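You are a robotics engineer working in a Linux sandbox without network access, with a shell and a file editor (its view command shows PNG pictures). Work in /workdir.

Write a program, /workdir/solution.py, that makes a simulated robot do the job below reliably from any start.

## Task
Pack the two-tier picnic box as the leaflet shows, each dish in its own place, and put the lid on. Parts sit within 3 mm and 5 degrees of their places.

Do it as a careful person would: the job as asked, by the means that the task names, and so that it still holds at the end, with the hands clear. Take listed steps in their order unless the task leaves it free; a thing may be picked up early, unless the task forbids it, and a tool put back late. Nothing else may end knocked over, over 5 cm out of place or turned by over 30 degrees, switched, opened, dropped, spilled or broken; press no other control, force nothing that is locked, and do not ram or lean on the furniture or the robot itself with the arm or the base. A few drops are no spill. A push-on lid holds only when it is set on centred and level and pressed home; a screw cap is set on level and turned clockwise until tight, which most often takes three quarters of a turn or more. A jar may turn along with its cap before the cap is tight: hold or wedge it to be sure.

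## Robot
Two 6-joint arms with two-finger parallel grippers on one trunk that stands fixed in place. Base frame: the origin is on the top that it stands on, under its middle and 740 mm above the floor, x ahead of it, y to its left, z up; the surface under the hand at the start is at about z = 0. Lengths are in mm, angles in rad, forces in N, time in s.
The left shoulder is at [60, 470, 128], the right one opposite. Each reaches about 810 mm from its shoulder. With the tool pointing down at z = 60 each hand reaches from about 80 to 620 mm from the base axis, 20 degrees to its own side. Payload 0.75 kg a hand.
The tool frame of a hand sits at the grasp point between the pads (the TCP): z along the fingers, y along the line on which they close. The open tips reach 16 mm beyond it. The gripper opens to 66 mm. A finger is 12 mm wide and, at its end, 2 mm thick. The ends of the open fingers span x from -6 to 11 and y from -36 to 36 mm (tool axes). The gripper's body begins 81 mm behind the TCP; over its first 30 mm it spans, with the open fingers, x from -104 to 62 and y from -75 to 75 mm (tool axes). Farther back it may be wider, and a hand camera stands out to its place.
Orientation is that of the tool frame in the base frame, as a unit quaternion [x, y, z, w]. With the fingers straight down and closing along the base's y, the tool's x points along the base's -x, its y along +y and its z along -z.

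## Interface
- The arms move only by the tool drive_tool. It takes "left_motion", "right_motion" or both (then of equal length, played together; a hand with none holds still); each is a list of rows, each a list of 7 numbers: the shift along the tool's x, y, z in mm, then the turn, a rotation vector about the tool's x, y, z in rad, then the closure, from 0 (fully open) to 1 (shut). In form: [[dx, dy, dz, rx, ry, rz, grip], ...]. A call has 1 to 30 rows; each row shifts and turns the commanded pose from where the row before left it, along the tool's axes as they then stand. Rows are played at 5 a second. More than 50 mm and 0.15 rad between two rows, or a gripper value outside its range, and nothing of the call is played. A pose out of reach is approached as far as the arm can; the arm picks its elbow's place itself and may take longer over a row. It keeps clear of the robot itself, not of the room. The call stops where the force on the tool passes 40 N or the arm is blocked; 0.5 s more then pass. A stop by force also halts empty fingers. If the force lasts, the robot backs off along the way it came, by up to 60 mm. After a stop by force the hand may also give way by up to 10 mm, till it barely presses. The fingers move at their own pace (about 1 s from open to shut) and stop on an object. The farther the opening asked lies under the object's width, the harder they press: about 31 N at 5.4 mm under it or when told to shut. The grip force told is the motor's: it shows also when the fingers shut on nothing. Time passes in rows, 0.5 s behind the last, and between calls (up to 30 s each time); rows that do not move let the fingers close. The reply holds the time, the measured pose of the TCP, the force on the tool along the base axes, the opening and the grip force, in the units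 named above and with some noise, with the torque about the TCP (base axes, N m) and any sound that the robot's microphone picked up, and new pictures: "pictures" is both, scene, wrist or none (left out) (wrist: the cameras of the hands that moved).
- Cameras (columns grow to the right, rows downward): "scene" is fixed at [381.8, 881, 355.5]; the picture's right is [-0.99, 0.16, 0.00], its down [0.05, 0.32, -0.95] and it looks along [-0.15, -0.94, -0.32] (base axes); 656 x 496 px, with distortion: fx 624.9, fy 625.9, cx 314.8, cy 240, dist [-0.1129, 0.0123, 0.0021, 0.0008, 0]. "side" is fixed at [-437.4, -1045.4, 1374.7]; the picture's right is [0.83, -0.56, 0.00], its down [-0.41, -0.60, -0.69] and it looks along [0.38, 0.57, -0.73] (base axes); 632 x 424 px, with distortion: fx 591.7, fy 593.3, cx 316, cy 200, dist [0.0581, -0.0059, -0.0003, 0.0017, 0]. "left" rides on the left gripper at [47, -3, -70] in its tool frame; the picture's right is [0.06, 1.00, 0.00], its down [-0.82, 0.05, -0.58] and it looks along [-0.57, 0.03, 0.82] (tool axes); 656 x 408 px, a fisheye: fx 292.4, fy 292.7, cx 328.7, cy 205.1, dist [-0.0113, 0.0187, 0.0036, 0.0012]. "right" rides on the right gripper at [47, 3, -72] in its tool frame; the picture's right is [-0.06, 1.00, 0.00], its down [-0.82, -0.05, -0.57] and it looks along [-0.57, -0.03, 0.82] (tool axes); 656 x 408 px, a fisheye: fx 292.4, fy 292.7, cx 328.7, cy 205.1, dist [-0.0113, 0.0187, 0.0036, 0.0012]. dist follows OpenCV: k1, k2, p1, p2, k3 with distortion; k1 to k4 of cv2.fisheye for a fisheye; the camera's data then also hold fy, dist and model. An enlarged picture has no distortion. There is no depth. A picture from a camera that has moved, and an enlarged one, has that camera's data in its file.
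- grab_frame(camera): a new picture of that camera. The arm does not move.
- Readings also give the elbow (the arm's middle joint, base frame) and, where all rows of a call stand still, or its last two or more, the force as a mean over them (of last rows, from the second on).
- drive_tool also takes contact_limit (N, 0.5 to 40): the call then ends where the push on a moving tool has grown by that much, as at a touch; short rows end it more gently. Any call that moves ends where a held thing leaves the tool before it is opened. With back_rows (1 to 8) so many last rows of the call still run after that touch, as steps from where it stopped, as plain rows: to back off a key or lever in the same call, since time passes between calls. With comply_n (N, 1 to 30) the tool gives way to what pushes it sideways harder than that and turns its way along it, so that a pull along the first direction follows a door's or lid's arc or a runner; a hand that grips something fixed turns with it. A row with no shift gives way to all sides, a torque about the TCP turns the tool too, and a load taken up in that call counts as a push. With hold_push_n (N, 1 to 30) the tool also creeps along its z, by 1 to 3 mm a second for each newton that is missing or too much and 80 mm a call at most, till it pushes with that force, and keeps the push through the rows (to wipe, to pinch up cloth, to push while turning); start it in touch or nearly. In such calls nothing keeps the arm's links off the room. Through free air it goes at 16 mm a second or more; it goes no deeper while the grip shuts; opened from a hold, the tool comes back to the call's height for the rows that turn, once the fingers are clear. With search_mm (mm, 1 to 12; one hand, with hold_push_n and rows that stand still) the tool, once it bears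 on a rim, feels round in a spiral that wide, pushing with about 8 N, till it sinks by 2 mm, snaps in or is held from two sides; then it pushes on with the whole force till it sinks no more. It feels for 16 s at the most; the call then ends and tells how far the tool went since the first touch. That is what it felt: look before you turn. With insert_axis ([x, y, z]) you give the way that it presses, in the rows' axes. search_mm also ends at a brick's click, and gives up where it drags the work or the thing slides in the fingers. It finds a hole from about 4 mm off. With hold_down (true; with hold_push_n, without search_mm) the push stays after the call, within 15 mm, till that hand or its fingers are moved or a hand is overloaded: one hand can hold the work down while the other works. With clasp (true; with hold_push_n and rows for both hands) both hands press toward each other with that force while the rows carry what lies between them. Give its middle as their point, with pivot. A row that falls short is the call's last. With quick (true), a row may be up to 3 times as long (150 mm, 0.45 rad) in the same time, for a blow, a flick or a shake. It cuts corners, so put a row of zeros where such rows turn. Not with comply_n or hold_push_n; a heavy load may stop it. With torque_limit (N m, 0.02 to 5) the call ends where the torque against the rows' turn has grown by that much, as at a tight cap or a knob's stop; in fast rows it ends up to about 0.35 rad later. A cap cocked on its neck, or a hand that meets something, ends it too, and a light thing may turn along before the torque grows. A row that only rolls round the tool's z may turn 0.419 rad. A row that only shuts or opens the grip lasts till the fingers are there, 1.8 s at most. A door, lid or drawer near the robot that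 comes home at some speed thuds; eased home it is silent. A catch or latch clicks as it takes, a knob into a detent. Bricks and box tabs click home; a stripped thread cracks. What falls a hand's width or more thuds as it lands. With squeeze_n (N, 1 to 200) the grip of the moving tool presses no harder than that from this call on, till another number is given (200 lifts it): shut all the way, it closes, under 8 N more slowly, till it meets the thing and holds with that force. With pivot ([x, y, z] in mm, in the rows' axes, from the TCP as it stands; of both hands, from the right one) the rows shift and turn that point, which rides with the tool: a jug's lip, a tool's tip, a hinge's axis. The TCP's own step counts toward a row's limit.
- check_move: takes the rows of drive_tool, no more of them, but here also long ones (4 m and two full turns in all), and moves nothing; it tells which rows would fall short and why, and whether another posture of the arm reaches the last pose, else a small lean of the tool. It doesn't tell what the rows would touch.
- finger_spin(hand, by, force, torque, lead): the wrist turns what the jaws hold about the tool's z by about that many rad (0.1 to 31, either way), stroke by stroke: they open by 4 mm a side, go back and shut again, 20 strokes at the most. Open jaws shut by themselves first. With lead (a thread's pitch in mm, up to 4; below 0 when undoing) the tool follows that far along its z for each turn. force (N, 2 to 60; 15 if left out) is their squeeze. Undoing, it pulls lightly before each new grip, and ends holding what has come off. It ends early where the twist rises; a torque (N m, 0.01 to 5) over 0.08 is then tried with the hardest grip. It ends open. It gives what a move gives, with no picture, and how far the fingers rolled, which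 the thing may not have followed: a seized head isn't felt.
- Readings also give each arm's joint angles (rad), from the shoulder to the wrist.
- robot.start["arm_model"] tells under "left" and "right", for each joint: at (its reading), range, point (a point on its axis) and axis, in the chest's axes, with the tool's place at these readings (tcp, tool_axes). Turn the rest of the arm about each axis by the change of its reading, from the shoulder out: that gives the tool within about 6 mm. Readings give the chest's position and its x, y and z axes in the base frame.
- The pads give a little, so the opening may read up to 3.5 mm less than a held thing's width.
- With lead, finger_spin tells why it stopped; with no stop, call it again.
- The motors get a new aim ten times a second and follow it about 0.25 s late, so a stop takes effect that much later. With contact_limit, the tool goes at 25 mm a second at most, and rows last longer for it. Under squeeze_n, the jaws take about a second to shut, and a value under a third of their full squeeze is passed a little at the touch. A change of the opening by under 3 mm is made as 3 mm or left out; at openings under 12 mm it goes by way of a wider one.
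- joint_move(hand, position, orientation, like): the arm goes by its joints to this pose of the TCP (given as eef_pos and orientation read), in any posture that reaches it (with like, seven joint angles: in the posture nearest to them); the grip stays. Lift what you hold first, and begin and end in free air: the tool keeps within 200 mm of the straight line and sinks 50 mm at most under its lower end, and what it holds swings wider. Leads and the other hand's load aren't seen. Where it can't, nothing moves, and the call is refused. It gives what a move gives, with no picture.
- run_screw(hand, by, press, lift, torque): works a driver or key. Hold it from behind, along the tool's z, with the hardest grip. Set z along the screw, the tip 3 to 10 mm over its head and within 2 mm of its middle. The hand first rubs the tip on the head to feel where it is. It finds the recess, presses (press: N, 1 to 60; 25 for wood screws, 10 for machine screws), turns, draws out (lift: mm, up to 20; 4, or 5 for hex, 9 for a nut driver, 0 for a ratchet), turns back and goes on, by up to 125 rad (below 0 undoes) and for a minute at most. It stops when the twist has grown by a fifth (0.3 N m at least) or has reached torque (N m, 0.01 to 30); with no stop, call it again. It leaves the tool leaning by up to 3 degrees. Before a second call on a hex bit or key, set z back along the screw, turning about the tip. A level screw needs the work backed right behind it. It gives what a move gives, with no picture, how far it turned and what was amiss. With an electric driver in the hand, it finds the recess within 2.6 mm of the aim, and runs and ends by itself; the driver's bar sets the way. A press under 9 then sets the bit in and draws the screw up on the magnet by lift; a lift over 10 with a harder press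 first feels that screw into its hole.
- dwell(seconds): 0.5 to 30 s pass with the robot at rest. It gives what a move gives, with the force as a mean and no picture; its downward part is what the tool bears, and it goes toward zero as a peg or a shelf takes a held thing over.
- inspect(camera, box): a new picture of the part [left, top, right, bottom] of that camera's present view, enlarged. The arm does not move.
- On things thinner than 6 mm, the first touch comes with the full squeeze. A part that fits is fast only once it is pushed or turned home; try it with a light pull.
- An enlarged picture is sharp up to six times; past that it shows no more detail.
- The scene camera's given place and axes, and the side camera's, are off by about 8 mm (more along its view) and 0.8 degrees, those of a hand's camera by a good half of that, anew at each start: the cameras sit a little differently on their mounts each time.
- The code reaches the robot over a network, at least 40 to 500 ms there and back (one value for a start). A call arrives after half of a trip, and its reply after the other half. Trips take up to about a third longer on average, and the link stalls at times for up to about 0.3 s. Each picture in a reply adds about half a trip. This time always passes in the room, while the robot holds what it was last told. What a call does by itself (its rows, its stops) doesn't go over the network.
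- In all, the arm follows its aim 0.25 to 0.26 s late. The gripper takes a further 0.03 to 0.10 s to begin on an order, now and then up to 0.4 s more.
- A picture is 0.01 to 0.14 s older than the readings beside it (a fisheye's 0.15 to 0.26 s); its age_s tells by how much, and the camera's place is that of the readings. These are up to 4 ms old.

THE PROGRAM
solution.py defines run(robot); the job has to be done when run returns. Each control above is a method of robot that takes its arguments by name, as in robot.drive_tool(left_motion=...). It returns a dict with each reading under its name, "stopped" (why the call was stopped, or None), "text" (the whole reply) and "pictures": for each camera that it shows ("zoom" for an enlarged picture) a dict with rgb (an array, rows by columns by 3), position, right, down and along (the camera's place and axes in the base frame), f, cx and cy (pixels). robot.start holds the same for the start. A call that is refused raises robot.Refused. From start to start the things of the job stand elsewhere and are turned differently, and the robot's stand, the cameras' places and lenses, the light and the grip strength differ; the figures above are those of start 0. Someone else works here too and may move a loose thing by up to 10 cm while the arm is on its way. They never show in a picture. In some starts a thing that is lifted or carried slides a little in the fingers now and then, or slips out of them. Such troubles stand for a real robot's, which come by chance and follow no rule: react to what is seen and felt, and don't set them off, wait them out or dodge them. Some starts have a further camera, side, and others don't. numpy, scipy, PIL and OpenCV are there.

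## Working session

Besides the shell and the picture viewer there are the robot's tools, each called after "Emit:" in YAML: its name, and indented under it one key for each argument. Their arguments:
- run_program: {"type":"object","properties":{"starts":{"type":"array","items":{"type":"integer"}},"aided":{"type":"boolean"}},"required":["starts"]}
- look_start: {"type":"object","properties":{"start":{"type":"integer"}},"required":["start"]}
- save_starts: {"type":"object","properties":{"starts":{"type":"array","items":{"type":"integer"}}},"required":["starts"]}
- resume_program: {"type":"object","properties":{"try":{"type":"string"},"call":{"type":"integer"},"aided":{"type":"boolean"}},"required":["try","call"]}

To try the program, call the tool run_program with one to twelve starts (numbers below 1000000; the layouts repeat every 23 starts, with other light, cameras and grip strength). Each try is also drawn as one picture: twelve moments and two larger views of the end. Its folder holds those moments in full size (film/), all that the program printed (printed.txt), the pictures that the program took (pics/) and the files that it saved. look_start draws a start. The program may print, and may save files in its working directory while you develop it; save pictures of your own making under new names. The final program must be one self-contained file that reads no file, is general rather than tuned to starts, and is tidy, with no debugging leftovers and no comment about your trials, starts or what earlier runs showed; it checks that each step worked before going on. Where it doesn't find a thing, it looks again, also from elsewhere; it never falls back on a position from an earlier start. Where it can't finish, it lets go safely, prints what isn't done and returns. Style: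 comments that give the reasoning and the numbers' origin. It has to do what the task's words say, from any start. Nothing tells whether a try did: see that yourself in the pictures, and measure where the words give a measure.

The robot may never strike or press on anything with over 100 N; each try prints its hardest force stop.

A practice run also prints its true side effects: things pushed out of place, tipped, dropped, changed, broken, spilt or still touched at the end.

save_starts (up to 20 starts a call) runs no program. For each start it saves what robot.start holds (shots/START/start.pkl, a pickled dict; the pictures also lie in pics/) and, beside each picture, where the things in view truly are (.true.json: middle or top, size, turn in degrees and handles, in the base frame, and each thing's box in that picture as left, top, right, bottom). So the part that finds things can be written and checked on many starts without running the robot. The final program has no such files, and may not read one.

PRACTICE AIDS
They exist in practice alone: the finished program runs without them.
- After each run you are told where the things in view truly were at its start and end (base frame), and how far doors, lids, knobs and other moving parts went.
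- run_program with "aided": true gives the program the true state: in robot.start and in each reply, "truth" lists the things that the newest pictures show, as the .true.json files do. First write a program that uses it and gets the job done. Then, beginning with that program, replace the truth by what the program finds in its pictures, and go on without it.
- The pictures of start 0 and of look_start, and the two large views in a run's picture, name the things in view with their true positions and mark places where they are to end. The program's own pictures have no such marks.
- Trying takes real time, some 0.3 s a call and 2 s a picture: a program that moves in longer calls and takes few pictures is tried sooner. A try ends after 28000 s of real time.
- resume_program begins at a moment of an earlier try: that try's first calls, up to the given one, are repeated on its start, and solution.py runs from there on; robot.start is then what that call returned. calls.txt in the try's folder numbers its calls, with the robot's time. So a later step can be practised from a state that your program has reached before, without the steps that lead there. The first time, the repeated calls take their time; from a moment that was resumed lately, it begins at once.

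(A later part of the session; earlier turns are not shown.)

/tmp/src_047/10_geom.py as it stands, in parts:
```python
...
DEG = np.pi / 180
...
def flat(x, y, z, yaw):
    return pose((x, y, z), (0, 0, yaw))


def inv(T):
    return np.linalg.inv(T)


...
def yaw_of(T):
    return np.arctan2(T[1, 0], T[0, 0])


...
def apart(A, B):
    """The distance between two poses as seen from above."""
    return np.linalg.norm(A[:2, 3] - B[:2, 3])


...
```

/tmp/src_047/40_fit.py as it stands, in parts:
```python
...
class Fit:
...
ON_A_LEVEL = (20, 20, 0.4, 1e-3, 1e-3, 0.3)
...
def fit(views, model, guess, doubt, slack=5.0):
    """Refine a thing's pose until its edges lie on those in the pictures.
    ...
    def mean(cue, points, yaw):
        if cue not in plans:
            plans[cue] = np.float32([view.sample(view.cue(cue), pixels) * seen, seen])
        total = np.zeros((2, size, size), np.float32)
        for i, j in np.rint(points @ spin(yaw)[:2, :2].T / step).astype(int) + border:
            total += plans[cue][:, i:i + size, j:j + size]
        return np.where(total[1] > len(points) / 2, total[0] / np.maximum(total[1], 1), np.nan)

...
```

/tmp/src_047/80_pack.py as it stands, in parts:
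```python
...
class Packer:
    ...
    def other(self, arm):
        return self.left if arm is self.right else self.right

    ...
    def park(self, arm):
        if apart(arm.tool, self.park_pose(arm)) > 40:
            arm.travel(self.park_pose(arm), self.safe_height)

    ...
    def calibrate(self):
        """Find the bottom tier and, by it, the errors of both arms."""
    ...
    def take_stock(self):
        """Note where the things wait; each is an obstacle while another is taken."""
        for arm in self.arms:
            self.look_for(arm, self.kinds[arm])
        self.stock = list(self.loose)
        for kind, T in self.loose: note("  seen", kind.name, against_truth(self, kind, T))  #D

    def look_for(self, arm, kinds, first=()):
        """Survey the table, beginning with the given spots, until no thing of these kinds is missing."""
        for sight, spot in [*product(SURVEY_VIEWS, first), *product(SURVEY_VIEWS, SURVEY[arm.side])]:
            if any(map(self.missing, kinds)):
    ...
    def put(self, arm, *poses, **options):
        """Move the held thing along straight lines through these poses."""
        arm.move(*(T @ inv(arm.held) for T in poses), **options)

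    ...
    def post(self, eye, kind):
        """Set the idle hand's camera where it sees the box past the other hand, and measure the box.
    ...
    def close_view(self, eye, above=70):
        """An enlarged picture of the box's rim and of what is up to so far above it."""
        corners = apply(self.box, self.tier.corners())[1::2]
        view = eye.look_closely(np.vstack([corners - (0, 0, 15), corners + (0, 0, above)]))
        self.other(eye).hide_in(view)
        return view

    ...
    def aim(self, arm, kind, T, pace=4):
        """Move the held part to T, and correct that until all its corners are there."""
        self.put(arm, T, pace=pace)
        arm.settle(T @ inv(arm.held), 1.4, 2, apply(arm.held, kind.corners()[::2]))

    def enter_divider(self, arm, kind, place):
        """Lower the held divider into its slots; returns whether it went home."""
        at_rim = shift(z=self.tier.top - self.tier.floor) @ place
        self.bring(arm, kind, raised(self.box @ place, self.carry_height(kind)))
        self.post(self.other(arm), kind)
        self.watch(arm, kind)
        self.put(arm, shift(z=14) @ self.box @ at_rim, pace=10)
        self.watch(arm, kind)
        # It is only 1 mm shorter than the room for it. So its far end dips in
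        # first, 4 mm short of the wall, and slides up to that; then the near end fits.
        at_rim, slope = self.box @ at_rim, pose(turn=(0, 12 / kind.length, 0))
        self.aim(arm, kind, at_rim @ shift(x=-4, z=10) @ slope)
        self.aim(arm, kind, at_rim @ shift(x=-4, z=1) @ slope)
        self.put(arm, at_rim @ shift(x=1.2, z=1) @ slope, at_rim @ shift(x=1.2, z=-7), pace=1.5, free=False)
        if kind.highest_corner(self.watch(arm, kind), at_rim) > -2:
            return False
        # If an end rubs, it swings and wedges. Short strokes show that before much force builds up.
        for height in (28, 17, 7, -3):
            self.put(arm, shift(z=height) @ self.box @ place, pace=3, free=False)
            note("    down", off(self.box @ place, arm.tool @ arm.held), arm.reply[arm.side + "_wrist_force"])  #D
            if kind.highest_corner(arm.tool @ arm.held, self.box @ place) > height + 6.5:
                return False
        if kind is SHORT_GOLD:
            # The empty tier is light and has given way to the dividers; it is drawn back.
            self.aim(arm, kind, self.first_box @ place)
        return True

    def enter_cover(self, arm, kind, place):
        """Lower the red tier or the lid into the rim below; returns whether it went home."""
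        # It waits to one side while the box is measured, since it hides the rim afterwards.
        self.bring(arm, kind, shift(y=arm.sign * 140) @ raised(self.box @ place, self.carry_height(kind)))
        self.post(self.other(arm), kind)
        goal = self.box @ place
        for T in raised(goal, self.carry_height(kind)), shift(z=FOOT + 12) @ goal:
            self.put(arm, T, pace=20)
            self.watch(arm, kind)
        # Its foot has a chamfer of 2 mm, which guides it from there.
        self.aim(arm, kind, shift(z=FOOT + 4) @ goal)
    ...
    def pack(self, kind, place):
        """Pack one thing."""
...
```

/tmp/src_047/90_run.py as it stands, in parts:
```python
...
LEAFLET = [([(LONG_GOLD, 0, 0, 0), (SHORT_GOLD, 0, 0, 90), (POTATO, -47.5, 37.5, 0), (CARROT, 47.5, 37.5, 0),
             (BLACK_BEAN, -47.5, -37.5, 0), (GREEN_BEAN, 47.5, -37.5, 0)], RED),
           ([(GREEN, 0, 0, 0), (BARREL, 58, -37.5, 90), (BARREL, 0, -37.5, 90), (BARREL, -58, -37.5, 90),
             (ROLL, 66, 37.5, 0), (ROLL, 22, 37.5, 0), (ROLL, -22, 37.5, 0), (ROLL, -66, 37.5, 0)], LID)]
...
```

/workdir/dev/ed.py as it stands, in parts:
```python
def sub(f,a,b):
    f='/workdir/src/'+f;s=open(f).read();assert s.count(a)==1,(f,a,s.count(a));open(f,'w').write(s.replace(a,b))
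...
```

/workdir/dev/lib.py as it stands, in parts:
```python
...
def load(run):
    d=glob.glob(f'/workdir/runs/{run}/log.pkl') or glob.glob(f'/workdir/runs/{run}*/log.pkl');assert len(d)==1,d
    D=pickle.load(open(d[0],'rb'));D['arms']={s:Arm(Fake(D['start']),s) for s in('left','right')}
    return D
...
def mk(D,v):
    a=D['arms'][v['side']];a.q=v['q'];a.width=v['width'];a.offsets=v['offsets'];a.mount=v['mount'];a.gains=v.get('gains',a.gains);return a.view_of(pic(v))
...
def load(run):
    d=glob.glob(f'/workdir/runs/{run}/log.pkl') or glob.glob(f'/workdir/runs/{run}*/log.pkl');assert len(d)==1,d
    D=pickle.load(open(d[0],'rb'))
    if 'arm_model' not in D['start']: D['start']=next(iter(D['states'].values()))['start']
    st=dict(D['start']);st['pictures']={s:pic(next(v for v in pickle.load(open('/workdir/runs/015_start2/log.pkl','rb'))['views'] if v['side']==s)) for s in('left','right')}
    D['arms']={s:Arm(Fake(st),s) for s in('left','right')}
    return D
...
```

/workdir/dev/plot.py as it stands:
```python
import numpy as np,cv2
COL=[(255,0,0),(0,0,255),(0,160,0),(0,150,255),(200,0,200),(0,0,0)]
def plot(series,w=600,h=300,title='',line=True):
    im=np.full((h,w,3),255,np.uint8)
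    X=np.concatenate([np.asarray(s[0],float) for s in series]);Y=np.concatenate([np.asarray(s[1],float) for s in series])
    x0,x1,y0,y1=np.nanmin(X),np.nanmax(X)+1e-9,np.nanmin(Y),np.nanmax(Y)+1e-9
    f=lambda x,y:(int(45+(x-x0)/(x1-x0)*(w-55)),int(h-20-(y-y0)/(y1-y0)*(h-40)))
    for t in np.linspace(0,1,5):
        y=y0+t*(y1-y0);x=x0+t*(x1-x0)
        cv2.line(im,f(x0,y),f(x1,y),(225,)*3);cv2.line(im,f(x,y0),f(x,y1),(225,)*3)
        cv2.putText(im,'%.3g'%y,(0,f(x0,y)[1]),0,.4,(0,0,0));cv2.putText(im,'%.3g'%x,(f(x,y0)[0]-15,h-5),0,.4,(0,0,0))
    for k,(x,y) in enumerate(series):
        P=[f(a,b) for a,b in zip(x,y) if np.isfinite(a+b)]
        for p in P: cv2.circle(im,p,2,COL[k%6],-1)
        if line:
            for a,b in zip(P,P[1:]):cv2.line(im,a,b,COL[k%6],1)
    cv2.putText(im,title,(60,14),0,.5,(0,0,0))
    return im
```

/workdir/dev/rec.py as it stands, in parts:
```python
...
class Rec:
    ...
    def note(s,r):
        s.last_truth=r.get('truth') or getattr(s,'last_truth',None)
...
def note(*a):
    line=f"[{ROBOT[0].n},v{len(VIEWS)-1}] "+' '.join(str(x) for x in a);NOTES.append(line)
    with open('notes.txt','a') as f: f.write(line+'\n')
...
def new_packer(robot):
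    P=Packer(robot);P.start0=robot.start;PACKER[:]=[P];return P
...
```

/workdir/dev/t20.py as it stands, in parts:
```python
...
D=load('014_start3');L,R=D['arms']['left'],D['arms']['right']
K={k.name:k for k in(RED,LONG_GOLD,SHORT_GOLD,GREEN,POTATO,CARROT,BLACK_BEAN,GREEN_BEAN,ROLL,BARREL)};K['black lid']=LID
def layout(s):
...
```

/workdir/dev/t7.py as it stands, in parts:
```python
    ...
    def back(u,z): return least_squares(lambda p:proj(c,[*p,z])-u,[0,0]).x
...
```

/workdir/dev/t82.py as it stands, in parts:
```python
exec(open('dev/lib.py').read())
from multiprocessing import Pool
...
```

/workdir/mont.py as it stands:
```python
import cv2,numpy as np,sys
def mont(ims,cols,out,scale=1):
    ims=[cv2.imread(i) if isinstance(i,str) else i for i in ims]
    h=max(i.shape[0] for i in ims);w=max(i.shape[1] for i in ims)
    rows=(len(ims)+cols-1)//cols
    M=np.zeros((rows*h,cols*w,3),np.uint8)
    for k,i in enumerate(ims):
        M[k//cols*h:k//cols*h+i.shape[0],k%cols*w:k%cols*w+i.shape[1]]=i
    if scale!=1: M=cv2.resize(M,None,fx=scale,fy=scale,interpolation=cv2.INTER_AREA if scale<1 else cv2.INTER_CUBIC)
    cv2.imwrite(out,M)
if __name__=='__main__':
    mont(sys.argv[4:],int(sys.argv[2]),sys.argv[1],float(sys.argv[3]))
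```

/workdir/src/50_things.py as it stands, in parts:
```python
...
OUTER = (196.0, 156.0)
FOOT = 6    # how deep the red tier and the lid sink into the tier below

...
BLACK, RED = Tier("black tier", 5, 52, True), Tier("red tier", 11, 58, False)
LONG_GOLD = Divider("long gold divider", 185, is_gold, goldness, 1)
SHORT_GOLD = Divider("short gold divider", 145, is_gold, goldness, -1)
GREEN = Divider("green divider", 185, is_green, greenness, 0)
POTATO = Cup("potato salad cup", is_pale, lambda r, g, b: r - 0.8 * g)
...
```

```bash
cd /workdir && cat dev/lib.py | head -40; cat > dev/t70.py <<'EOF'
exec(open('dev/lib.py').read())
import ast
for d in sorted(glob.glob(f'/workdir/runs/{sys.argv[1]}*')):
    r=d.split('/')[-1];D=load(r);print(r)
    last=None;out=[]
    for v in D['views']:
        tr=v['truth'] or []
        g={t['name']:t for t in tr if t['name'] in('long gold divider','short gold divider','red tier','green divider','black lid') and abs(t['centre'][0]-340)<8 and abs(t['centre'][1])<8}
        s=tuple((k[:2],tuple(int(x) for x in np.subtract(t['centre'],(340,0,0)))) for k,t in g.items() if (k[:2],True) and t['centre'][2]<{'lo':26,'sh':26,'re':77,'gr':78,'bl':122}[k[:2]])
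        s=' '.join(f"{k}{c[0]:+d}{c[1]:+d}" for k,c in s)
        if s!=last and s: out.append(f"{v['tag'][:7]}:{s}");last=s
    print('   ',' | '.join(out))
EOF
python3 dev/t70.py 045
```

```text
import sys,glob,pickle
sys.path.insert(0,'/workdir');sys.path.insert(0,'/workdir/dev')
for f in sorted(glob.glob('/workdir/src/[1-9]*.py')): exec(compile(open(f).read(),f,'exec'))
from mont import mont
from plot import plot
np.set_printoptions(suppress=True,linewidth=220,precision=2)
class Fake:
    def __init__(s,start): s.start=start
def load(run):
    d=glob.glob(f'/workdir/runs/{run}/log.pkl') or glob.glob(f'/workdir/runs/{run}*/log.pkl');assert len(d)==1,d
    D=pickle.load(open(d[0],'rb'));D['arms']={s:Arm(Fake(D['start']),s) for s in('left','right')}
    return D
def pic(v):
    p=dict(v['picture']);p['rgb']=cv2.imdecode(p['rgb'],1);return p
def bgr(v): return pic(v)['rgb'][...,::-1].copy()
def mk(D,v):
    a=D['arms'][v['side']];a.q=v['q'];a.width=v['width'];a.offsets=v['offsets'];a.mount=v['mount'];a.gains=v.get('gains',a.gains);return a.view_of(pic(v))
def tagged(D,tag): return [v for v in D['views'] if v['tag']==tag]
def dots(im,uv,col=(255,0,0),k=1,r=1):
    for u in np.reshape(uv,(-1,2)):
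        if abs(u).max()<3000: cv2.circle(im,tuple(((u+.5)*k-.5).round().astype(int).tolist()),r,col,-1)
    return im

def dataset():
    for s in(0,1,2,3,5,6,7,9,10,11):
        D=load(f'014_start{s}');D['s']=s
        for v in tagged(D,'cal'): l=[u for u in D['views'] if u['side']==v['side']][-1];v['offsets']=l['offsets'];v['mount']=l['mount']
        for v in tagged(D,'survey')[1::3]: D['arms'][v['side']].gains=mk(D,v).grey_gains()
        w=mk(D,tagged(D,'cal')[0]);T=fit([w],BLACK.edges,flat(340,0,0,-np.pi/2),ON_A_LEVEL,15).pose
        D['off']=T@inv(flat(340,0,0,-np.pi/2));D['tier']=T
        yield D
def true_poses(D,truth,name=None):
    for t in truth:
        if name is None or name in t['name']:
            yield t['name'],D['off']@flat(*t['centre'][:2],t['foot_top_z'][0],(t['yaw']+(90 if 'barrel' in t['name'] else 0))*DEG)
def overlay(w,im,model,T,k=3,half=None,reach=3,centre=None):
    im=cv2.resize(im,None,fx=k,fy=k,interpolation=cv2.INTER_CUBIC);U=[]
    for e in model(apply(inv(T),w.pose[:3,3])):
        f,n,iv,ok=e.find(w,T,reach);u=w.pixels(apply(T,e.points));good=ok&(np.abs(((f-u)*n).sum(1))<1)
        dots(im,u[good],(0,255,0),k);dots(im,u[~good&iv],(255,0,0),k);dots(im,f[ok&~good],(0,255,255),k);U.append(u)
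045_start65
    long go:lo+0+1 | short g:lo-1+1 sh-1+1 | red tie:re-1+1 lo-1+1 sh-1+1 | green d:re-1+1 lo-1+1 sh-1+1 gr-1+2 | lid:re-1+1 bl-1+1 lo-1+1 sh-1+1 gr-1+2
045_start66
    long go:lo-1+0 | short g:lo-1+0 sh-1+0 | red tie:re+0+1 lo-1+0 sh-1+0 | green d:re+0+1 lo-1+0 sh-1+0 gr+0+2 | check:re+0+1 lo-1+0 sh-1+0 gr+0+1 | lid:re+0+1 bl+0+1 lo-1+0 sh-1+0 gr+0+1
045_start67
    long go:lo-1+2 | short g:lo-1+1 sh-1+1 | red tie:re+0+2 lo-1+1 sh-1+1 | green d:re+0+1 lo-1+1 sh-1+1 gr+0+2 | rice ba:re+0+1 lo-1+1 sh-1+1 gr+0+1 | rice ba:re+0+2 lo-1+1 sh-1+1 gr+0+2 | lid:re+0+2 bl+0+1 lo-1+1 sh-1+1 gr+0+2 | lid:re+0+2 bl+0+2 lo-1+1 sh-1+1 gr+0+2
045_start68
    
045_start69
    long go:lo+1+2 | short g:lo-2+1 sh-2+1 | red tie:re-1+1 lo-2+1 sh-2+1 | green d:re-1+0 lo-2+1 sh-2+1 | green d:re-2+1 lo-2+1 sh-2+1 gr-1+1 | rice ba:re-2+1 lo-2+1 sh-2+1 gr-2+1 | rice ba:re-2+0 lo-2+1 sh-2+1 gr-2+0 | sushi r:re-1+1 lo-2+1 sh-2+1 gr-1+0 | lid:re-1+1 bl-1+0 lo-2+1 sh-2+1 gr-1+0
045_start70
    long go:lo+0+1 | short g:lo+0+1 sh+0+0 | green b:lo+0+0 sh+0+0 | red tie:lo+0+1 sh+0+0 | red tie:re+0+1 lo+0+1 sh+0+1 | green d:re+0+1 lo+0+1 sh+0+1 gr+0+1 | rice ba:re-1+0 lo+0+1 sh+0+0 gr-1+0 | sushi r:re-1+0 lo+0+1 sh+0+0 gr+0+0 | lid:re-1+0 bl-1+0 lo+0+1 sh+0+0 gr+0+0
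045_start71
    long go:lo+0+1 | short g:lo-1-1 sh-1-1 | green b:lo-1-1 sh-1+0 | red tie:re+0+0 lo-1-1 sh-1+0 | green d:re+0-1 lo-1-1 sh-1+0 | green d:re-1+0 lo-1-1 sh-1+0 gr-1-1 | rice ba:re-1-1 lo-1-1 sh-1+0 gr+0-1 | sushi r:re-1-1 lo-1-1 sh-1-1 gr+0-1 | lid:re-1-1 bl-1-2 lo-1-1 sh-1-1 gr+0-2
045_start72
    long go:lo+1+2 | short g:lo-1+0 sh-2+0 | red tie:re-1+0 lo-1+0 sh-2+0 | green d:re-1+0 lo-1+0 sh-2+0 gr-1+1 | lid:re-1+0 bl-1-1 lo-1+0 sh-2+0 gr-1+1 | lid:re-1+0 bl-1+0 lo-1+0 sh-2+0 gr-1+1
045_start73
    long go:lo-1-1 | short g:lo-1+0 sh-1+0 | red tie:re-1+0 lo-1+0 sh-1+0 | green d:re-2+0 lo-1+0 sh-1+0 gr-2+0 | sushi r:re-1+0 lo-1+0 sh-1+0 gr-1+0 | lid:re-1+0 bl-1+0 lo-1+0 sh-1+0 gr-1+0
045_start74
    long go:lo-1+0 | short g:lo-1+1 sh-1+1 | red tie:re+0+1 lo-1+1 sh-1+1 | green d:re+0+2 lo-1+1 sh-1+1 gr+0+2 | lid:re+0+2 bl+0+2 lo-1+1 sh-1+1 gr+0+2
045_start75
    long go:lo+0-1 | short g:lo-1+1 sh-1+1 | red tie:re-1+1 lo-1+1 sh-1+1 | green d:re-1+1 lo-1+1 sh-1+1 gr-1+2 | rice ba:re-1+1 lo-1+1 sh-1+1 gr-1+1 | lid:re-1+1 bl-2+0 lo-1+1 sh-1+1 gr-1+1
045_start76
    long go:lo+0+1 | short g:lo-1+1 sh-1+1 | red tie:re-1+1 lo-1+1 sh-1+1 | green d:re-1+1 lo-1+1 sh-1+1 gr-1+1 | sushi r:re+0+1 lo-1+1 sh-1+1 gr-1+1 | lid:re+0+1 bl+0+0 lo-1+1 sh-1+1 gr-1+1
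```

```bash
cd /workdir && sed -n 1,75p runs/045_start66/notes.txt | cut -c1-200
```

```text
[32,v13] calibrated [343.4   4.8  -1.6] 14 1.9
[45,v20]   seen rice barrel err[0.2 0.8 0.5 0.2]
[45,v20]   seen rice barrel err[-0.1  0.4  0.5 -0. ]
[45,v20]   seen rice barrel err[ 0.4  0.   0.5 -0.2]
[45,v20]   seen sushi roll err[ 0.4  0.3 -0.   0. ]
[45,v20]   seen sushi roll err[-0.7 -0.3 -0.   0. ]
[45,v20]   seen sushi roll err[-0.5  0.5 -0.1  0. ]
[45,v20]   seen sushi roll err[-0.6  0.  -0.   0. ]
[45,v20]   seen lid err[ 1.  -0.2  0.1 -0.1]
[45,v20]   seen long gold divider err[ 0.5 -0.6 -0.1 -0.1]
[45,v20]   seen short gold divider err[ 1.6 -0.9  0.2 -0.3]
[45,v20]   seen green divider err[-0.3 -1.2  0.2 -0.1]
[45,v20]   seen black bean cup err[ 0.3 -1.2 -0.1  0. ]
[45,v20]   seen green bean cup err[ 0.6 -2.1 -0.1  0. ]
[45,v20]   seen red tier err[ 0.7 -1.6 -0.5 -0.2]
[45,v20]   seen potato salad cup err[-0.1 -2.8 -0.1  0. ]
[45,v20]   seen carrot salad cup err[-0.6 -3.5 -0.   0. ]
[45,v20] STATE ready 45
[46,v20]   plan long gold divider R 1.1 (-24, 0, 15, array([53. , 25.4])) 88 91
[48,v21]     sight 75 0.68 err[ 0.9  4.  -0.1 -0.1]
[51,v21]     at grasp [0.6 1. ]
[52,v21]     width 3.0 26.7
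[56,v22]     box 120 0.73 [ 0.   0.5  0.7  0.1 -0.1  0.1]
[57,v23]     watch 117 0.99 vs guess [-2.8 -0.5  2.5 -0.4 -0.2 -0.3] in box [  2.7   1.8 101.8   0.2  -0.4 179.5] err[ 0.2 -0.5  1.5 -0.4]
[59,v24]     watch 109 0.98 vs guess [ 0.1 -0.5  0.3  0.1 -0.   0. ] in box [  0.4  -0.9  68.2   0.4   0.4 179.9] err[ 0.6 -0.3  1.9 -0.1] tilt 1
[63,v25]     watch 93 0.91 vs guess [-0.5 -0.4 -0.  -0.2  0.  -0.1] in box [  0.7  -0.4  44.   -0.4   0.3 179.8] err[ 1.1 -0.6  0.8 -0.2] tilt 1
[64,v25]     down [ 0.2 -0.7 27.9  0.1  0.  -0.3] [0.1, 1.0, 1.7]
[65,v25]     down [-0.7  0.  16.9 -0.1  0.1 -0. ] [1.3, 1.7, 0.6]
[66,v25]     down [-0.3  0.4  8.3  0.   0.1 -0.1] [0.9, 1.8, 1.5]
[67,v25]     down [-0.7  0.6  0.9  0.  -0.1 -0. ] [-0.7, -2.0, 7.0]
[72,v27]     box 136 0.99 [ 0.1 -0.7  0.2  0.1 -0.  -0.1]
[72,v27]     box 71 1.0 [-0.6 -0.3 -0.8 -0.1  0.1 -0.1]
[72,v27]     seen 182 0.82 [ 0.  -1.1 -0.3 -1.9 -0.4  0.1] err[ 1.9 -0.1  0.7  0.1]
[72,v27]   result [-0.   1.1 -0.3  1.9  0.4  0.1]
[72,v27] STATE long gold divider 0 72
[74,v27]   plan short gold divider R 1.6 (-24, 0, 15, array([10.4, 38.9])) 87 1
[76,v28]     sight 88 0.76 err[0.6 1.3 0.2 0. ]
[79,v28]     at grasp [1.1 0.4]
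[80,v28]     width 3.0 26.9
[81,v28]   TROUBLE the right arm was stopped: stopped in row 5 (right hand): the held thing left the tool; the commanded pose is now the measured one
[89,v31]     fallen? [(23, 0.2, array([159.,  42.,  11.]), -0.1), (22, 0.19, array([162.,  41.,  12.]), 0.6), (23, 0.2, array([161.,  41.,  12.]), -0.6), (7, 0.06, array([ 67., 208.,  44.]), -0.0), (1
[93,v34]     fallen? [(40, 0.47, array([130.,  43.,  19.]), 0.0), (42, 0.51, array([127.,  43.,  10.]), 0.6), (39, 0.48, array([128.,  43.,  14.]), -0.6), (11, 0.09, array([170.,  -6.,  31.]), -0.0), 
[95,v35]     box from above 137 1.0 [ 0.6 -0.3 -0.1 -0.1  0.1 -0.1]
[98,v36]     box from above 120 1.0 [-0.6 -0.  -0.1 -0.  -0.   0.1]
[101,v37]     box from above 126 1.0 [ 1.1  0.2 -0.1  0.   0.  -0. ]
[104,v38]     box from above 122 1.0 [-1.6 -0.4 -0.2 -0.  -0.  -0. ]
[108,v39]   plan short gold divider R 1.6 (-24, 0, 15, array([10.4, 38.3])) 87 1
[110,v40]   TROUBLE it is not where it was
[114,v43]     fallen? [(38, 0.33, array([129., -15.,  14.]), -0.0), (36, 0.31, array([128., -16.,  17.]), 0.6), (17, 0.15, array([130., -15.,  12.]), -0.6), (8, 0.07, array([ 67., 208.,  44.]), -0.0),
[118,v46]     fallen? [(41, 0.48, array([130.,  42.,  18.]), -0.1), (42, 0.53, array([127.,  43.,  10.]), 0.6), (40, 0.51, array([128.,  43.,  14.]), -0.6), (23, 0.27, array([155.,  39.,  38.]), -0.2)
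[120,v47]     box from above 138 0.99 [ 1.   0.4 -0.1 -0.   0.  -0.1]
[123,v48]     box from above 124 1.0 [-0.6 -0.3 -0.  -0.  -0.   0.2]
[126,v49]     box from above 127 0.99 [ 0.7  0.5 -0.   0.   0.  -0.1]
[129,v50]     box from above 124 1.0 [-0.7 -0.6 -0.1 -0.  -0.  -0. ]
[133,v51]   plan short gold divider R 1.6 (-24, 0, 15, array([10.4, 38.5])) 87 1
[135,v52]   TROUBLE it is not where it was
[139,v55]     fallen? [(21, 0.18, array([131.,  25.,  12.]), -0.0), (22, 0.19, array([126.,  25.,  11.]), 0.6), (21, 0.18, array([130.,  25.,  12.]), -0.6), (7, 0.06, array([ 66., 207.,  43.]), 0.1), 
[143,v58]     fallen? [(21, 0.25, array([129.,  25.,  12.]), 0.0), (3, 0.03, array([131.,  23.,  12.]), 0.6), (21, 0.24, array([128.,  24.,  14.]), -0.6), (23, 0.27, array([156.,  39.,  37.]), -0.2), 
[145,v59]     box from above 136 0.99 [ 0.2  0.5  0.1  0.   0.  -0. ]
[148,v60]     box from above 126 1.0 [-0.3 -0.  -0.  -0.  -0.   0.1]
[151,v61]     box from above 129 1.0 [ 0.8 -0.1 -0.   0.   0.  -0.1]
[154,v62]     box from above 122 1.0 [-1.  -0.4 -0.  -0.  -0.  -0. ]
[158,v63]   plan short gold divider R 1.6 (-24, 0, 15, array([10.4, 38.4])) 87 1
[160,v64]   TROUBLE it is not where it was
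[164,v67]     fallen? [(37, 0.32, array([132.,  43.,  17.]), 0.1), (17, 0.15, array([136.,  44.,  29.]), 0.6), (37, 0.32, array([132.,  44.,  19.]), -0.5), (7, 0.06, array([ 66., 207.,  43.]), 0.0), (
[168,v70]     fallen? [(21, 0.26, array([129.,  29.,  12.]), 0.0), (1, 0.01, array([135.,  28.,  13.]), 0.6), (20, 0.24, array([128.,  29.,  14.]), -0.6), (24, 0.29, array([154.,  40.,  39.]), -0.1), 
[170,v71]     box from above 137 1.0 [0.6 0.4 0.  0.  0.  0. ]
[173,v72]     box from above 125 1.0 [-0.5 -0.2 -0.  -0.  -0.   0.1]
[176,v73]     box from above 128 1.0 [ 0.6  0.4  0.   0.   0.  -0.1]
[179,v74]     box from above 122 1.0 [-0.3 -0.4 -0.  -0.  -0.   0. ]
[183,v75]   plan short gold divider R 1.6 (-24, 0, 15, array([10.4, 38.8])) 87 1
[185,v76]   TROUBLE it is not where it was
[189,v79]     fallen? [(37, 0.32, array([132.,  43.,  17.]), 0.0), (18, 0.16, array([135.,  44.,  29.]), 0.6), (37, 0.32, array([132.,  44.,  19.]), -0.5), (7, 0.06, array([ 69., 205.,  42.]), -0.0), 
[193,v82]     fallen? [(21, 0.25, array([129.,  25.,  12.]), 0.0), (1, 0.01, array([134.,  24.,  13.]), 0.6), (20, 0.23, array([127.,  25.,  14.]), -0.6), (23, 0.27, array([155.,  39.,  38.]), -0.2), 
[195,v83]     box from above 137 1.0 [ 0.4  0.   0.  -0.   0.  -0.1]
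```

```bash
cd /workdir && grep -n "ON_A_LEVEL =" -B2 -A2 src/*.py; grep -n "^def fit" -A48 src/40_fit.py; cat > dev/t71.py <<'EOF'
exec(open('dev/lib.py').read())
from multiprocessing import Pool
def one(r):
    D=load(r);V=[v for v in D['views'] if v['tag'] in('long gold divider','short gold divider') and v['picture'].get('model')!='fisheye' and v['side']=='left' and v['held'] is None]
    if not V: return r
    out=[];ref=None
    for v in V:
        w=mk(D,v)
        if ref is None:
            ref=fit([w],BLACK.edges,v['box'],(3,3,1,.004,.004,.02)).pose;first=v['box'];out.append(f'ref-cal {(ref-first)[:3,3].round(1)}')
        f=fit([w],BLACK.edges,ref,ON_A_LEVEL)
        g=[t['centre'][:2] for t in v['truth'] if 'gold' in t['name'] and abs(t['centre'][0]-340)<8 and t['centre'][2]<26]
        out.append(f"{v['tag'][0]}{(f.pose-ref)[:2,3].round(1)}{(yaw_of(f.pose)-yaw_of(ref))/DEG:.1f}"+(f" T{np.mean(g,0)-(340,0)}" if g else ''))
    return r+' '+' '.join(out)
if __name__=='__main__':
    for l in Pool(6).map(one,[d.split('/')[-1] for d in sorted(glob.glob(f'/workdir/runs/{sys.argv[1]}*'))]): print(l)
EOF
python3 dev/t71.py 045
```

```text
src/40_fit.py-100-BLOOM = 0.3     # pixels by which blur makes bright parts look larger
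src/40_fit.py-101-# How far a guess may be off, along and about a thing's own axes.
src/40_fit.py:102:ON_A_LEVEL = (20, 20, 0.4, 1e-3, 1e-3, 0.3)
src/40_fit.py-103-ANYHOW = (20, 20, 20, 0.3, 0.3, 0.3)
src/40_fit.py-104-
106:def fit(views, model, guess, doubt, slack=5.0):
107-    """Refine a thing's pose until its edges lie on those in the pictures.
108-
109-    model(eye) lists the edges as seen from a point of the thing's frame. They
110-    are sought within slack mm at first, and then ever more narrowly.
111-    """
112-    T, doubt = guess, np.r_[doubt, BLOOM]     # how much bloom there truly is, is a seventh unknown
113-    sizes = [0.01] * 3 + [1e-4] * 3
114-    nudges = [pose(d[:3], d[3:]) for d in np.diag(sizes)]
115-    for narrowing in (1, 0.65, 0.4, 0.25, 0.15, 0.1):
116-        sets = []
117-        for view in views:
118-            eye = apply(inv(T), view.pose[:3, 3])
119-            for edges in model(eye):
120-                pixels_per_mm = view.focal[0] / np.linalg.norm(edges.points - eye, axis=1).mean()
121-                reach = max(slack * narrowing * pixels_per_mm, 2.5 * view.grain)
122-                each = np.ones(len(edges.points))
123-                sets.append((view, edges.points, *edges.find(view, T, reach), each * reach, each * view.grain))
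124-        in_view, usable, reach, grain = (np.concatenate([s[k] for s in sets]) for k in (4, 5, 6, 7))
125-
126-        def misses(T):
127-            return np.concatenate([np.sum((found - view.pixels(apply(T, points))) * normal, 1)
128-                                   for view, points, found, normal, *_ in sets]) + BLOOM
129-
130-        miss = misses(T)
131-        slopes = np.stack([(miss - misses(T @ nudge)) / size for nudge, size in zip(nudges, sizes)]
132-                          + [np.ones(len(miss))], 1)
133-        so_far, step = np.r_[twist(inv(guess) @ T), 0], np.zeros(7)
134-        for divisor in (1, 2, 3, 3):
135-            scale = np.maximum(reach / divisor, 1.5 * grain)
136-            weight = usable / (1 + ((miss - slopes @ step) / scale) ** 2) ** 2 / grain ** 2
137-            normal_matrix = slopes.T @ (slopes * weight[:, None]) + np.diag(doubt ** -2)
138-            step = np.linalg.solve(normal_matrix, slopes.T @ (weight * miss) - so_far / doubt ** 2)
139-        T = T @ pose(step[:3], step[3:6])
140-    count = int(np.sum(usable & (np.abs(miss - slopes @ step) < 0.52 * reach)))
141-    return Fit(T, count, count / max(in_view.sum(), 1), inv(normal_matrix)[:6, :6])
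142-
143-
144-def search(view, kind, z, centre, half, count=1, step=2.0):
145-    """The likeliest poses of a thing that stands on the level z, best first.
146-
147-    kind.pattern(mean) scores all places at once, from 0 to 1. mean(cue, points)
148-    gives it the cue's mean over these points of the thing's top.
149-    """
150-    border, size = int(kind.radius / step) + 9, 2 * int(half / step) + 1
151-    ticks = step * (np.arange(size + 2 * border) - border - size // 2)
152-    x, y = np.meshgrid(centre[0] + ticks, centre[1] + ticks, indexing="ij")
153-    pixels = view.pixels(np.stack([x, y, np.full_like(x, z + kind.top)], -1))
154-    seen = view.sees(pixels)
045_start65 ref-cal [0.4 0.3 0.3] l[-0.  0.]0.0 l[-0.   0.1]0.0 l[-0.1  0. ]0.0 l[-0.   1.1]-0.1 l[-0.1  1. ]-0.1 T[0. 1.] s[0.2 0.8]-0.0 T[0. 1.] s[0.3 0.9]-0.0 T[0. 1.] s[0.2 0.8]-0.0 T[0. 1.] s[0.2 1. ]-0.1 T[0. 1.] s[-0.6  0.9]-0.1 T[-1.  1.]
045_start66 ref-cal [ 0.5 -0.   0.7] l[-0.  0.]-0.0 l[-0.1  0. ]-0.0 l[-0.2  0.1]-0.0 l[-0.1  0.1]-0.0 l[-0.7 -0.1]-0.1 T[-1.  0.] s[-0.5 -0.2]-0.1 T[-1.  0.] s[-0.5 -0.3]-0.1 T[-1.  0.] s[-0.5 -0.2]-0.1 T[-1.  0.] s[-0.5 -0.2]-0.1 T[-1.  0.] s[-0.7 -0.2]-0.1 T[-1.  0.]
045_start67 ref-cal [ 0.  -0.1  0.3] l[-0.  0.]-0.0 l[-0. -0.]-0.0 l[-0.1  0. ]-0.0 l[-0.1  0.4]-0.0 l[-0.3  0.9]-0.1 T[-1.  2.] s[-0.4  0.9]-0.0 T[-1.  2.] s[-0.4  0.9]-0.0 T[-1.  2.] s[-0.4  0.9]-0.0 T[-1.  2.] s[-0.3  0.9]-0.1 T[-1.  2.] s[-0.6  1.2]-0.0 T[-1.  1.]
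045_start68
045_start69 ref-cal [1.7 0.1 1. ] l[-0.1  0.1]0.0 l[-0. -0.]0.0 l[-0.1 -0.1]0.0 l[0.  0.7]-0.1 l[-0.   1.1]-0.0 T[1. 2.] s[0.1 0.9]-0.0 T[1. 2.] s[0.1 0.8]0.0 T[1. 2.] s[0.1 0.9]0.0 T[1. 2.] s[0.1 1. ]-0.0 T[1. 2.] s[-1.6  0.6]-0.2 T[-2.  1.]
045_start70 ref-cal [ 0.8 -0.2  0.1] l[0. 0.]0.0 l[0.  0.2]0.0 l[-0.   0.2]0.0 l[-0.   0.2]-0.0 l[0.1 0.2]0.1 T[0. 1.] s[-0.2  0.3]0.0 T[0. 1.] s[-0.2  0.3]0.0 T[0. 1.] s[-0.2  0.2]0.0 T[0. 1.] s[-0.2  0.2]0.0 T[0. 1.] s[-0.2  0.4]0.0 T[0.  0.5]
045_start71 ref-cal [-0.1  0.5 -0.6] l[ 0. -0.]0.0 l[0. 0.]0.0 l[-0.  0.]0.0 l[0. 1.]-0.1 l[0. 1.]-0.0 T[0. 1.] s[-0.1  1.1]-0.1 T[0. 1.] s[-0.1  1.2]-0.1 T[0. 1.] s[-0.1  1.2]-0.0 T[0. 1.] s[-0.   1.2]-0.1 T[0. 1.] s[-1.  -0.3]0.1 T[-1. -1.]
045_start72 ref-cal [ 0.6 -0.   1.2] l[-0.1  0.1]-0.0 l[-0.1  0.1]-0.0 l[-0.1 -0.1]-0.0 l[-0.1  0.4]-0.0 l[1.1 1.1]0.0 T[1. 2.] s[1.1 1.3]0.1 T[1. 2.] s[1.1 1.3]0.1 T[1. 2.] s[1.2 1.2]0.1 T[1. 2.] s[1.1 1.3]0.1 T[1. 2.] s[-1.2 -0.3]0.1 T[-1.5  0. ]
045_start73 ref-cal [ 1.3 -0.1  0.5] l[-0.  0.]-0.0 l[ 0.  -0.1]-0.0 l[-0. -0.]0.0 l[-0. -0.]0.0 l[-0.8 -1.7]-0.1 T[-1. -1.] s[-0.7 -1.8]-0.0 T[-1. -1.] s[-0.6 -1.9]-0.0 T[-1. -1.] s[-0.6 -1.9]-0.0 T[-1. -1.] s[-0.6 -1.9]-0.0 T[-1. -1.] s[-0.9 -0.3]-0.3 T[-1.  0.]
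045_start74 ref-cal [ 0.7 -0.3  0.5] l[-0.  0.]0.0 l[-0.  0.]-0.0 l[-0.1  0.1]-0.0 l[-0.1  1.5]-0.1 l[-0.9  0.6]-0.1 T[-1.  0.] s[-0.8  0.6]-0.1 T[-1.  0.] s[-0.8  0.7]-0.1 T[-1.  0.] s[-0.7  0.7]-0.0 T[-1.  0.] s[-0.8  0.6]-0.1 T[-1.  0.] s[-1.   0.9]-0.1 T[-1.  1.]
045_start75 ref-cal [1.5 0.1 1. ] l[-0.1  0. ]-0.0 l[0. 0.]-0.0 l[-0.  0.]0.0 l[-0.   0.3]-0.0 l[-0.2 -0.3]-0.0 T[ 0. -1.] s[-0.6 -0.5]-0.0 T[ 0. -1.] s[-0.5 -0.5]-0.0 T[ 0. -1.] s[-0.6 -0.5]-0.0 T[ 0. -1.] s[-0.5 -0.5]-0.0 T[ 0. -1.] s[-1.   0.3]-0.2 T[-1.  1.]
045_start76 ref-cal [0.7 0.  0.5] l[-0.  0.]-0.0 l[ 0. -0.]0.0 l[-0.1 -0.1]0.0 l[-0.1  0.6]-0.0 l[-0.1  0.7]-0.0 T[0. 1.] s[0.1 0.7]-0.0 T[0. 1.] s[0.1 0.7]-0.0 T[0. 1.] s[0.1 0.7]0.0 T[0. 1.] s[0.1 0.7]0.0 T[0. 1.] s[-0.6  0.7]-0.0 T[-1.  1.]
```

```bash
cd /workdir && for b in 03[0-9] 045 047; do for d in runs/${b}_start*; do [ -f $d/printed.txt ] && { n=$(grep -c . $d/printed.txt); l=$(grep -i "left the" $d/printed.txt | cut -d: -f1 | tr '\n' ','); [ -n "$l" ] && echo "$d: $l $(tail -1 $d/printed.txt | cut -c1-70)"; }; done; done; ls runs | cut -d_ -f1 | uniq -c | awk '$1>=4{printf "%s:%s ",$2,$1}'; echo; cat runs/047_start8[24]/printed.txt | cut -c1-200; grep -n "first_box" src/* dev/rec.py
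```

```text
runs/031_start50: rice barrel, The box is packed and its lid is on.
runs/031_start51: long gold divider, Not done: the potato salad cup is not in its place. Still to pack: ric
runs/031_start63: green bean cup,green bean cup,rice barrel, The box is packed and its lid is on.
runs/033_start63: rice barrel, 
runs/035_start50: lid, lid: the left arm was stopped: stopped in row 5 (left hand): the held 
runs/036_start32: green divider,green divider, Not done: the green divider is not in its place. Still to pack: rice b
runs/036_start34: lid, The box is packed and its lid is on.
runs/036_start60: red tier, The box is packed and its lid is on.
runs/036_start64: red tier,sushi roll, The box is packed and its lid is on.
runs/045_start66: short gold divider,black bean cup,rice barrel, The box is packed and its lid is on.
runs/045_start67: potato salad cup,green bean cup, The box is packed and its lid is on.
runs/045_start68: long gold divider, Not done: the long gold divider is not in its place. Still to pack: ri
runs/045_start70: rice barrel,lid, The box is packed and its lid is on.
runs/045_start71: rice barrel, The box is packed and its lid is on.
runs/045_start76: green bean cup, The box is packed and its lid is on.
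runs/047_start84: green divider,rice barrel, The box is packed and its lid is on.
014:10 028:4 029:8 031:10 036:12 038:4 045:12 047:12 
rice barrel: it is not where it was
The box is packed and its lid is on.
green divider: the right arm was stopped: stopped in row 6 (right hand): the held thing left the tool; the commanded pose is now the measured one
rice barrel: the left arm was stopped: stopped in row 7 (left hand): the held thing left the tool; the commanded pose is now the measured one
sushi roll: it is not where it was
sushi roll: it is not where it was
The box is packed and its lid is on.
src/80_pack.py:32:        self.first_box = self.box       # where the bottom tier stood before it was touched
src/80_pack.py:78:                    self.box = self.first_box = box
src/80_pack.py:161:                self.first_box = self.tier.like(levelled(found.pose, 0), self.box)
src/80_pack.py:201:        return Site(T, around, lift, self.first_box[0, 3] + LEAFLET_BEHIND)
src/80_pack.py:578:            self.aim(arm, kind, self.first_box @ place)
dev/rec.py:28:            G=P.first_box@inv(flat(340,0,0,-np.pi/2))@flat(*t['centre'][:2],t['centre'][2]-t['size'][2]/2 if kind is not BARREL else t['centre'][2]-15.5,(t['yaw']+(90 if kind is BARREL else 0))*DEG)
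```

```bash
cd /workdir && grep -n "def apart" -A4 src/10_geom.py; cat dev/ed.py; cat > /tmp/p.py <<'EOF'
exec(open('/workdir/dev/ed.py').read())
f='src/80_pack.py'
sub(f,'''        if kind is SHORT_GOLD:
            # The empty tier is light and has given way to the dividers; it is drawn back.
            self.aim(arm, kind, self.first_box @ place)
        return True
''','''        if kind is SHORT_GOLD:
            self.draw_back(arm, self.box @ place)
        return True

    def draw_back(self, arm, goal):
        """The empty tier is light and has given way to the dividers; the one held at the goal draws it back."""
        for _ in range(6):
            found = fit([self.close_view(self.other(arm))], self.tier.edges, self.first_box, ON_A_LEVEL)
            note("    shifted", found.count, round(found.share, 2), (found.pose - self.first_box)[:3, 3], (goal - arm.tool @ arm.held)[:3, 3])  #D
            if found.share < 0.5 or apart(found.pose, self.first_box) < 0.5:
                break
            # The play in the slots and the joints' friction use up a part of each step, so the steps add up.
            goal = self.first_box @ inv(found.pose) @ goal
            self.put(arm, goal, pace=2, free=False)
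''')
sub(f,'''        self.stock = list(self.loose)
''','''        self.stock = list(self.loose)
        # The camera that will watch the dividers go in measures the tier while that is still untouched.
        self.park(self.right)
        self.post(self.left, LONG_GOLD)
        self.first_box = self.box
''')
EOF
python3 /tmp/p.py; cat > dev/e30.py <<'EOF'
def body(robot):
    P=new_packer(robot);P.calibrate();P.take_stock()
    for kind,x,y,turn in LEAFLET[0][0][:2]:
        P.pack(kind,flat(x,y,P.tier.floor,turn*DEG))
    P.close_view(P.left)
    print('ok')
EOF
./build.sh dev/rec.py dev/e30.py
```

```text
85:def apart(A, B):
86-    """The distance between two poses as seen from above."""
87-    return np.linalg.norm(A[:2, 3] - B[:2, 3])
88-
89-
def sub(f,a,b):
    f='/workdir/src/'+f;s=open(f).read();assert s.count(a)==1,(f,a,s.count(a));open(f,'w').write(s.replace(a,b))
def between(f,a,b,new):
    f='/workdir/src/'+f;s=open(f).read();i=s.index(a);j=s.index(b,i) if b else len(s);open(f,'w').write(s[:i]+new+s[j:])
2101 solution.pyTraceback (most recent call last):
  File "/tmp/p.py", line 3, in <module>
    sub(f,'''        if kind is SHORT_GOLD:
    ~~~^^^^^^^^^^^^^^^^^^^^^^^^^^^^^^^^^^^^
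                # The empty tier is light and has given way to the dividers; it is drawn back.
                ^^^^^^^^^^^^^^^^^^^^^^^^^^^^^^^^^^^^^^^^^^^^^^^^^^^^^^^^^^^^^^^^^^^^^^^^^^^^^^
    ...<15 lines>...
                self.put(arm, goal, pace=2, free=False)
                ^^^^^^^^^^^^^^^^^^^^^^^^^^^^^^^^^^^^^^^
    ''')
    ^^^^
  File "<string>", line 2, in sub
FileNotFoundError: [Errno 2] No such file or directory: '/workdir/src/src/80_pack.py'
```

```bash
cd /workdir && sed -i "s#f='src/80_pack.py'#f='80_pack.py'#" /tmp/p.py && python3 /tmp/p.py && ./build.sh dev/rec.py dev/e30.py
```

```text
2115 solution.py
```

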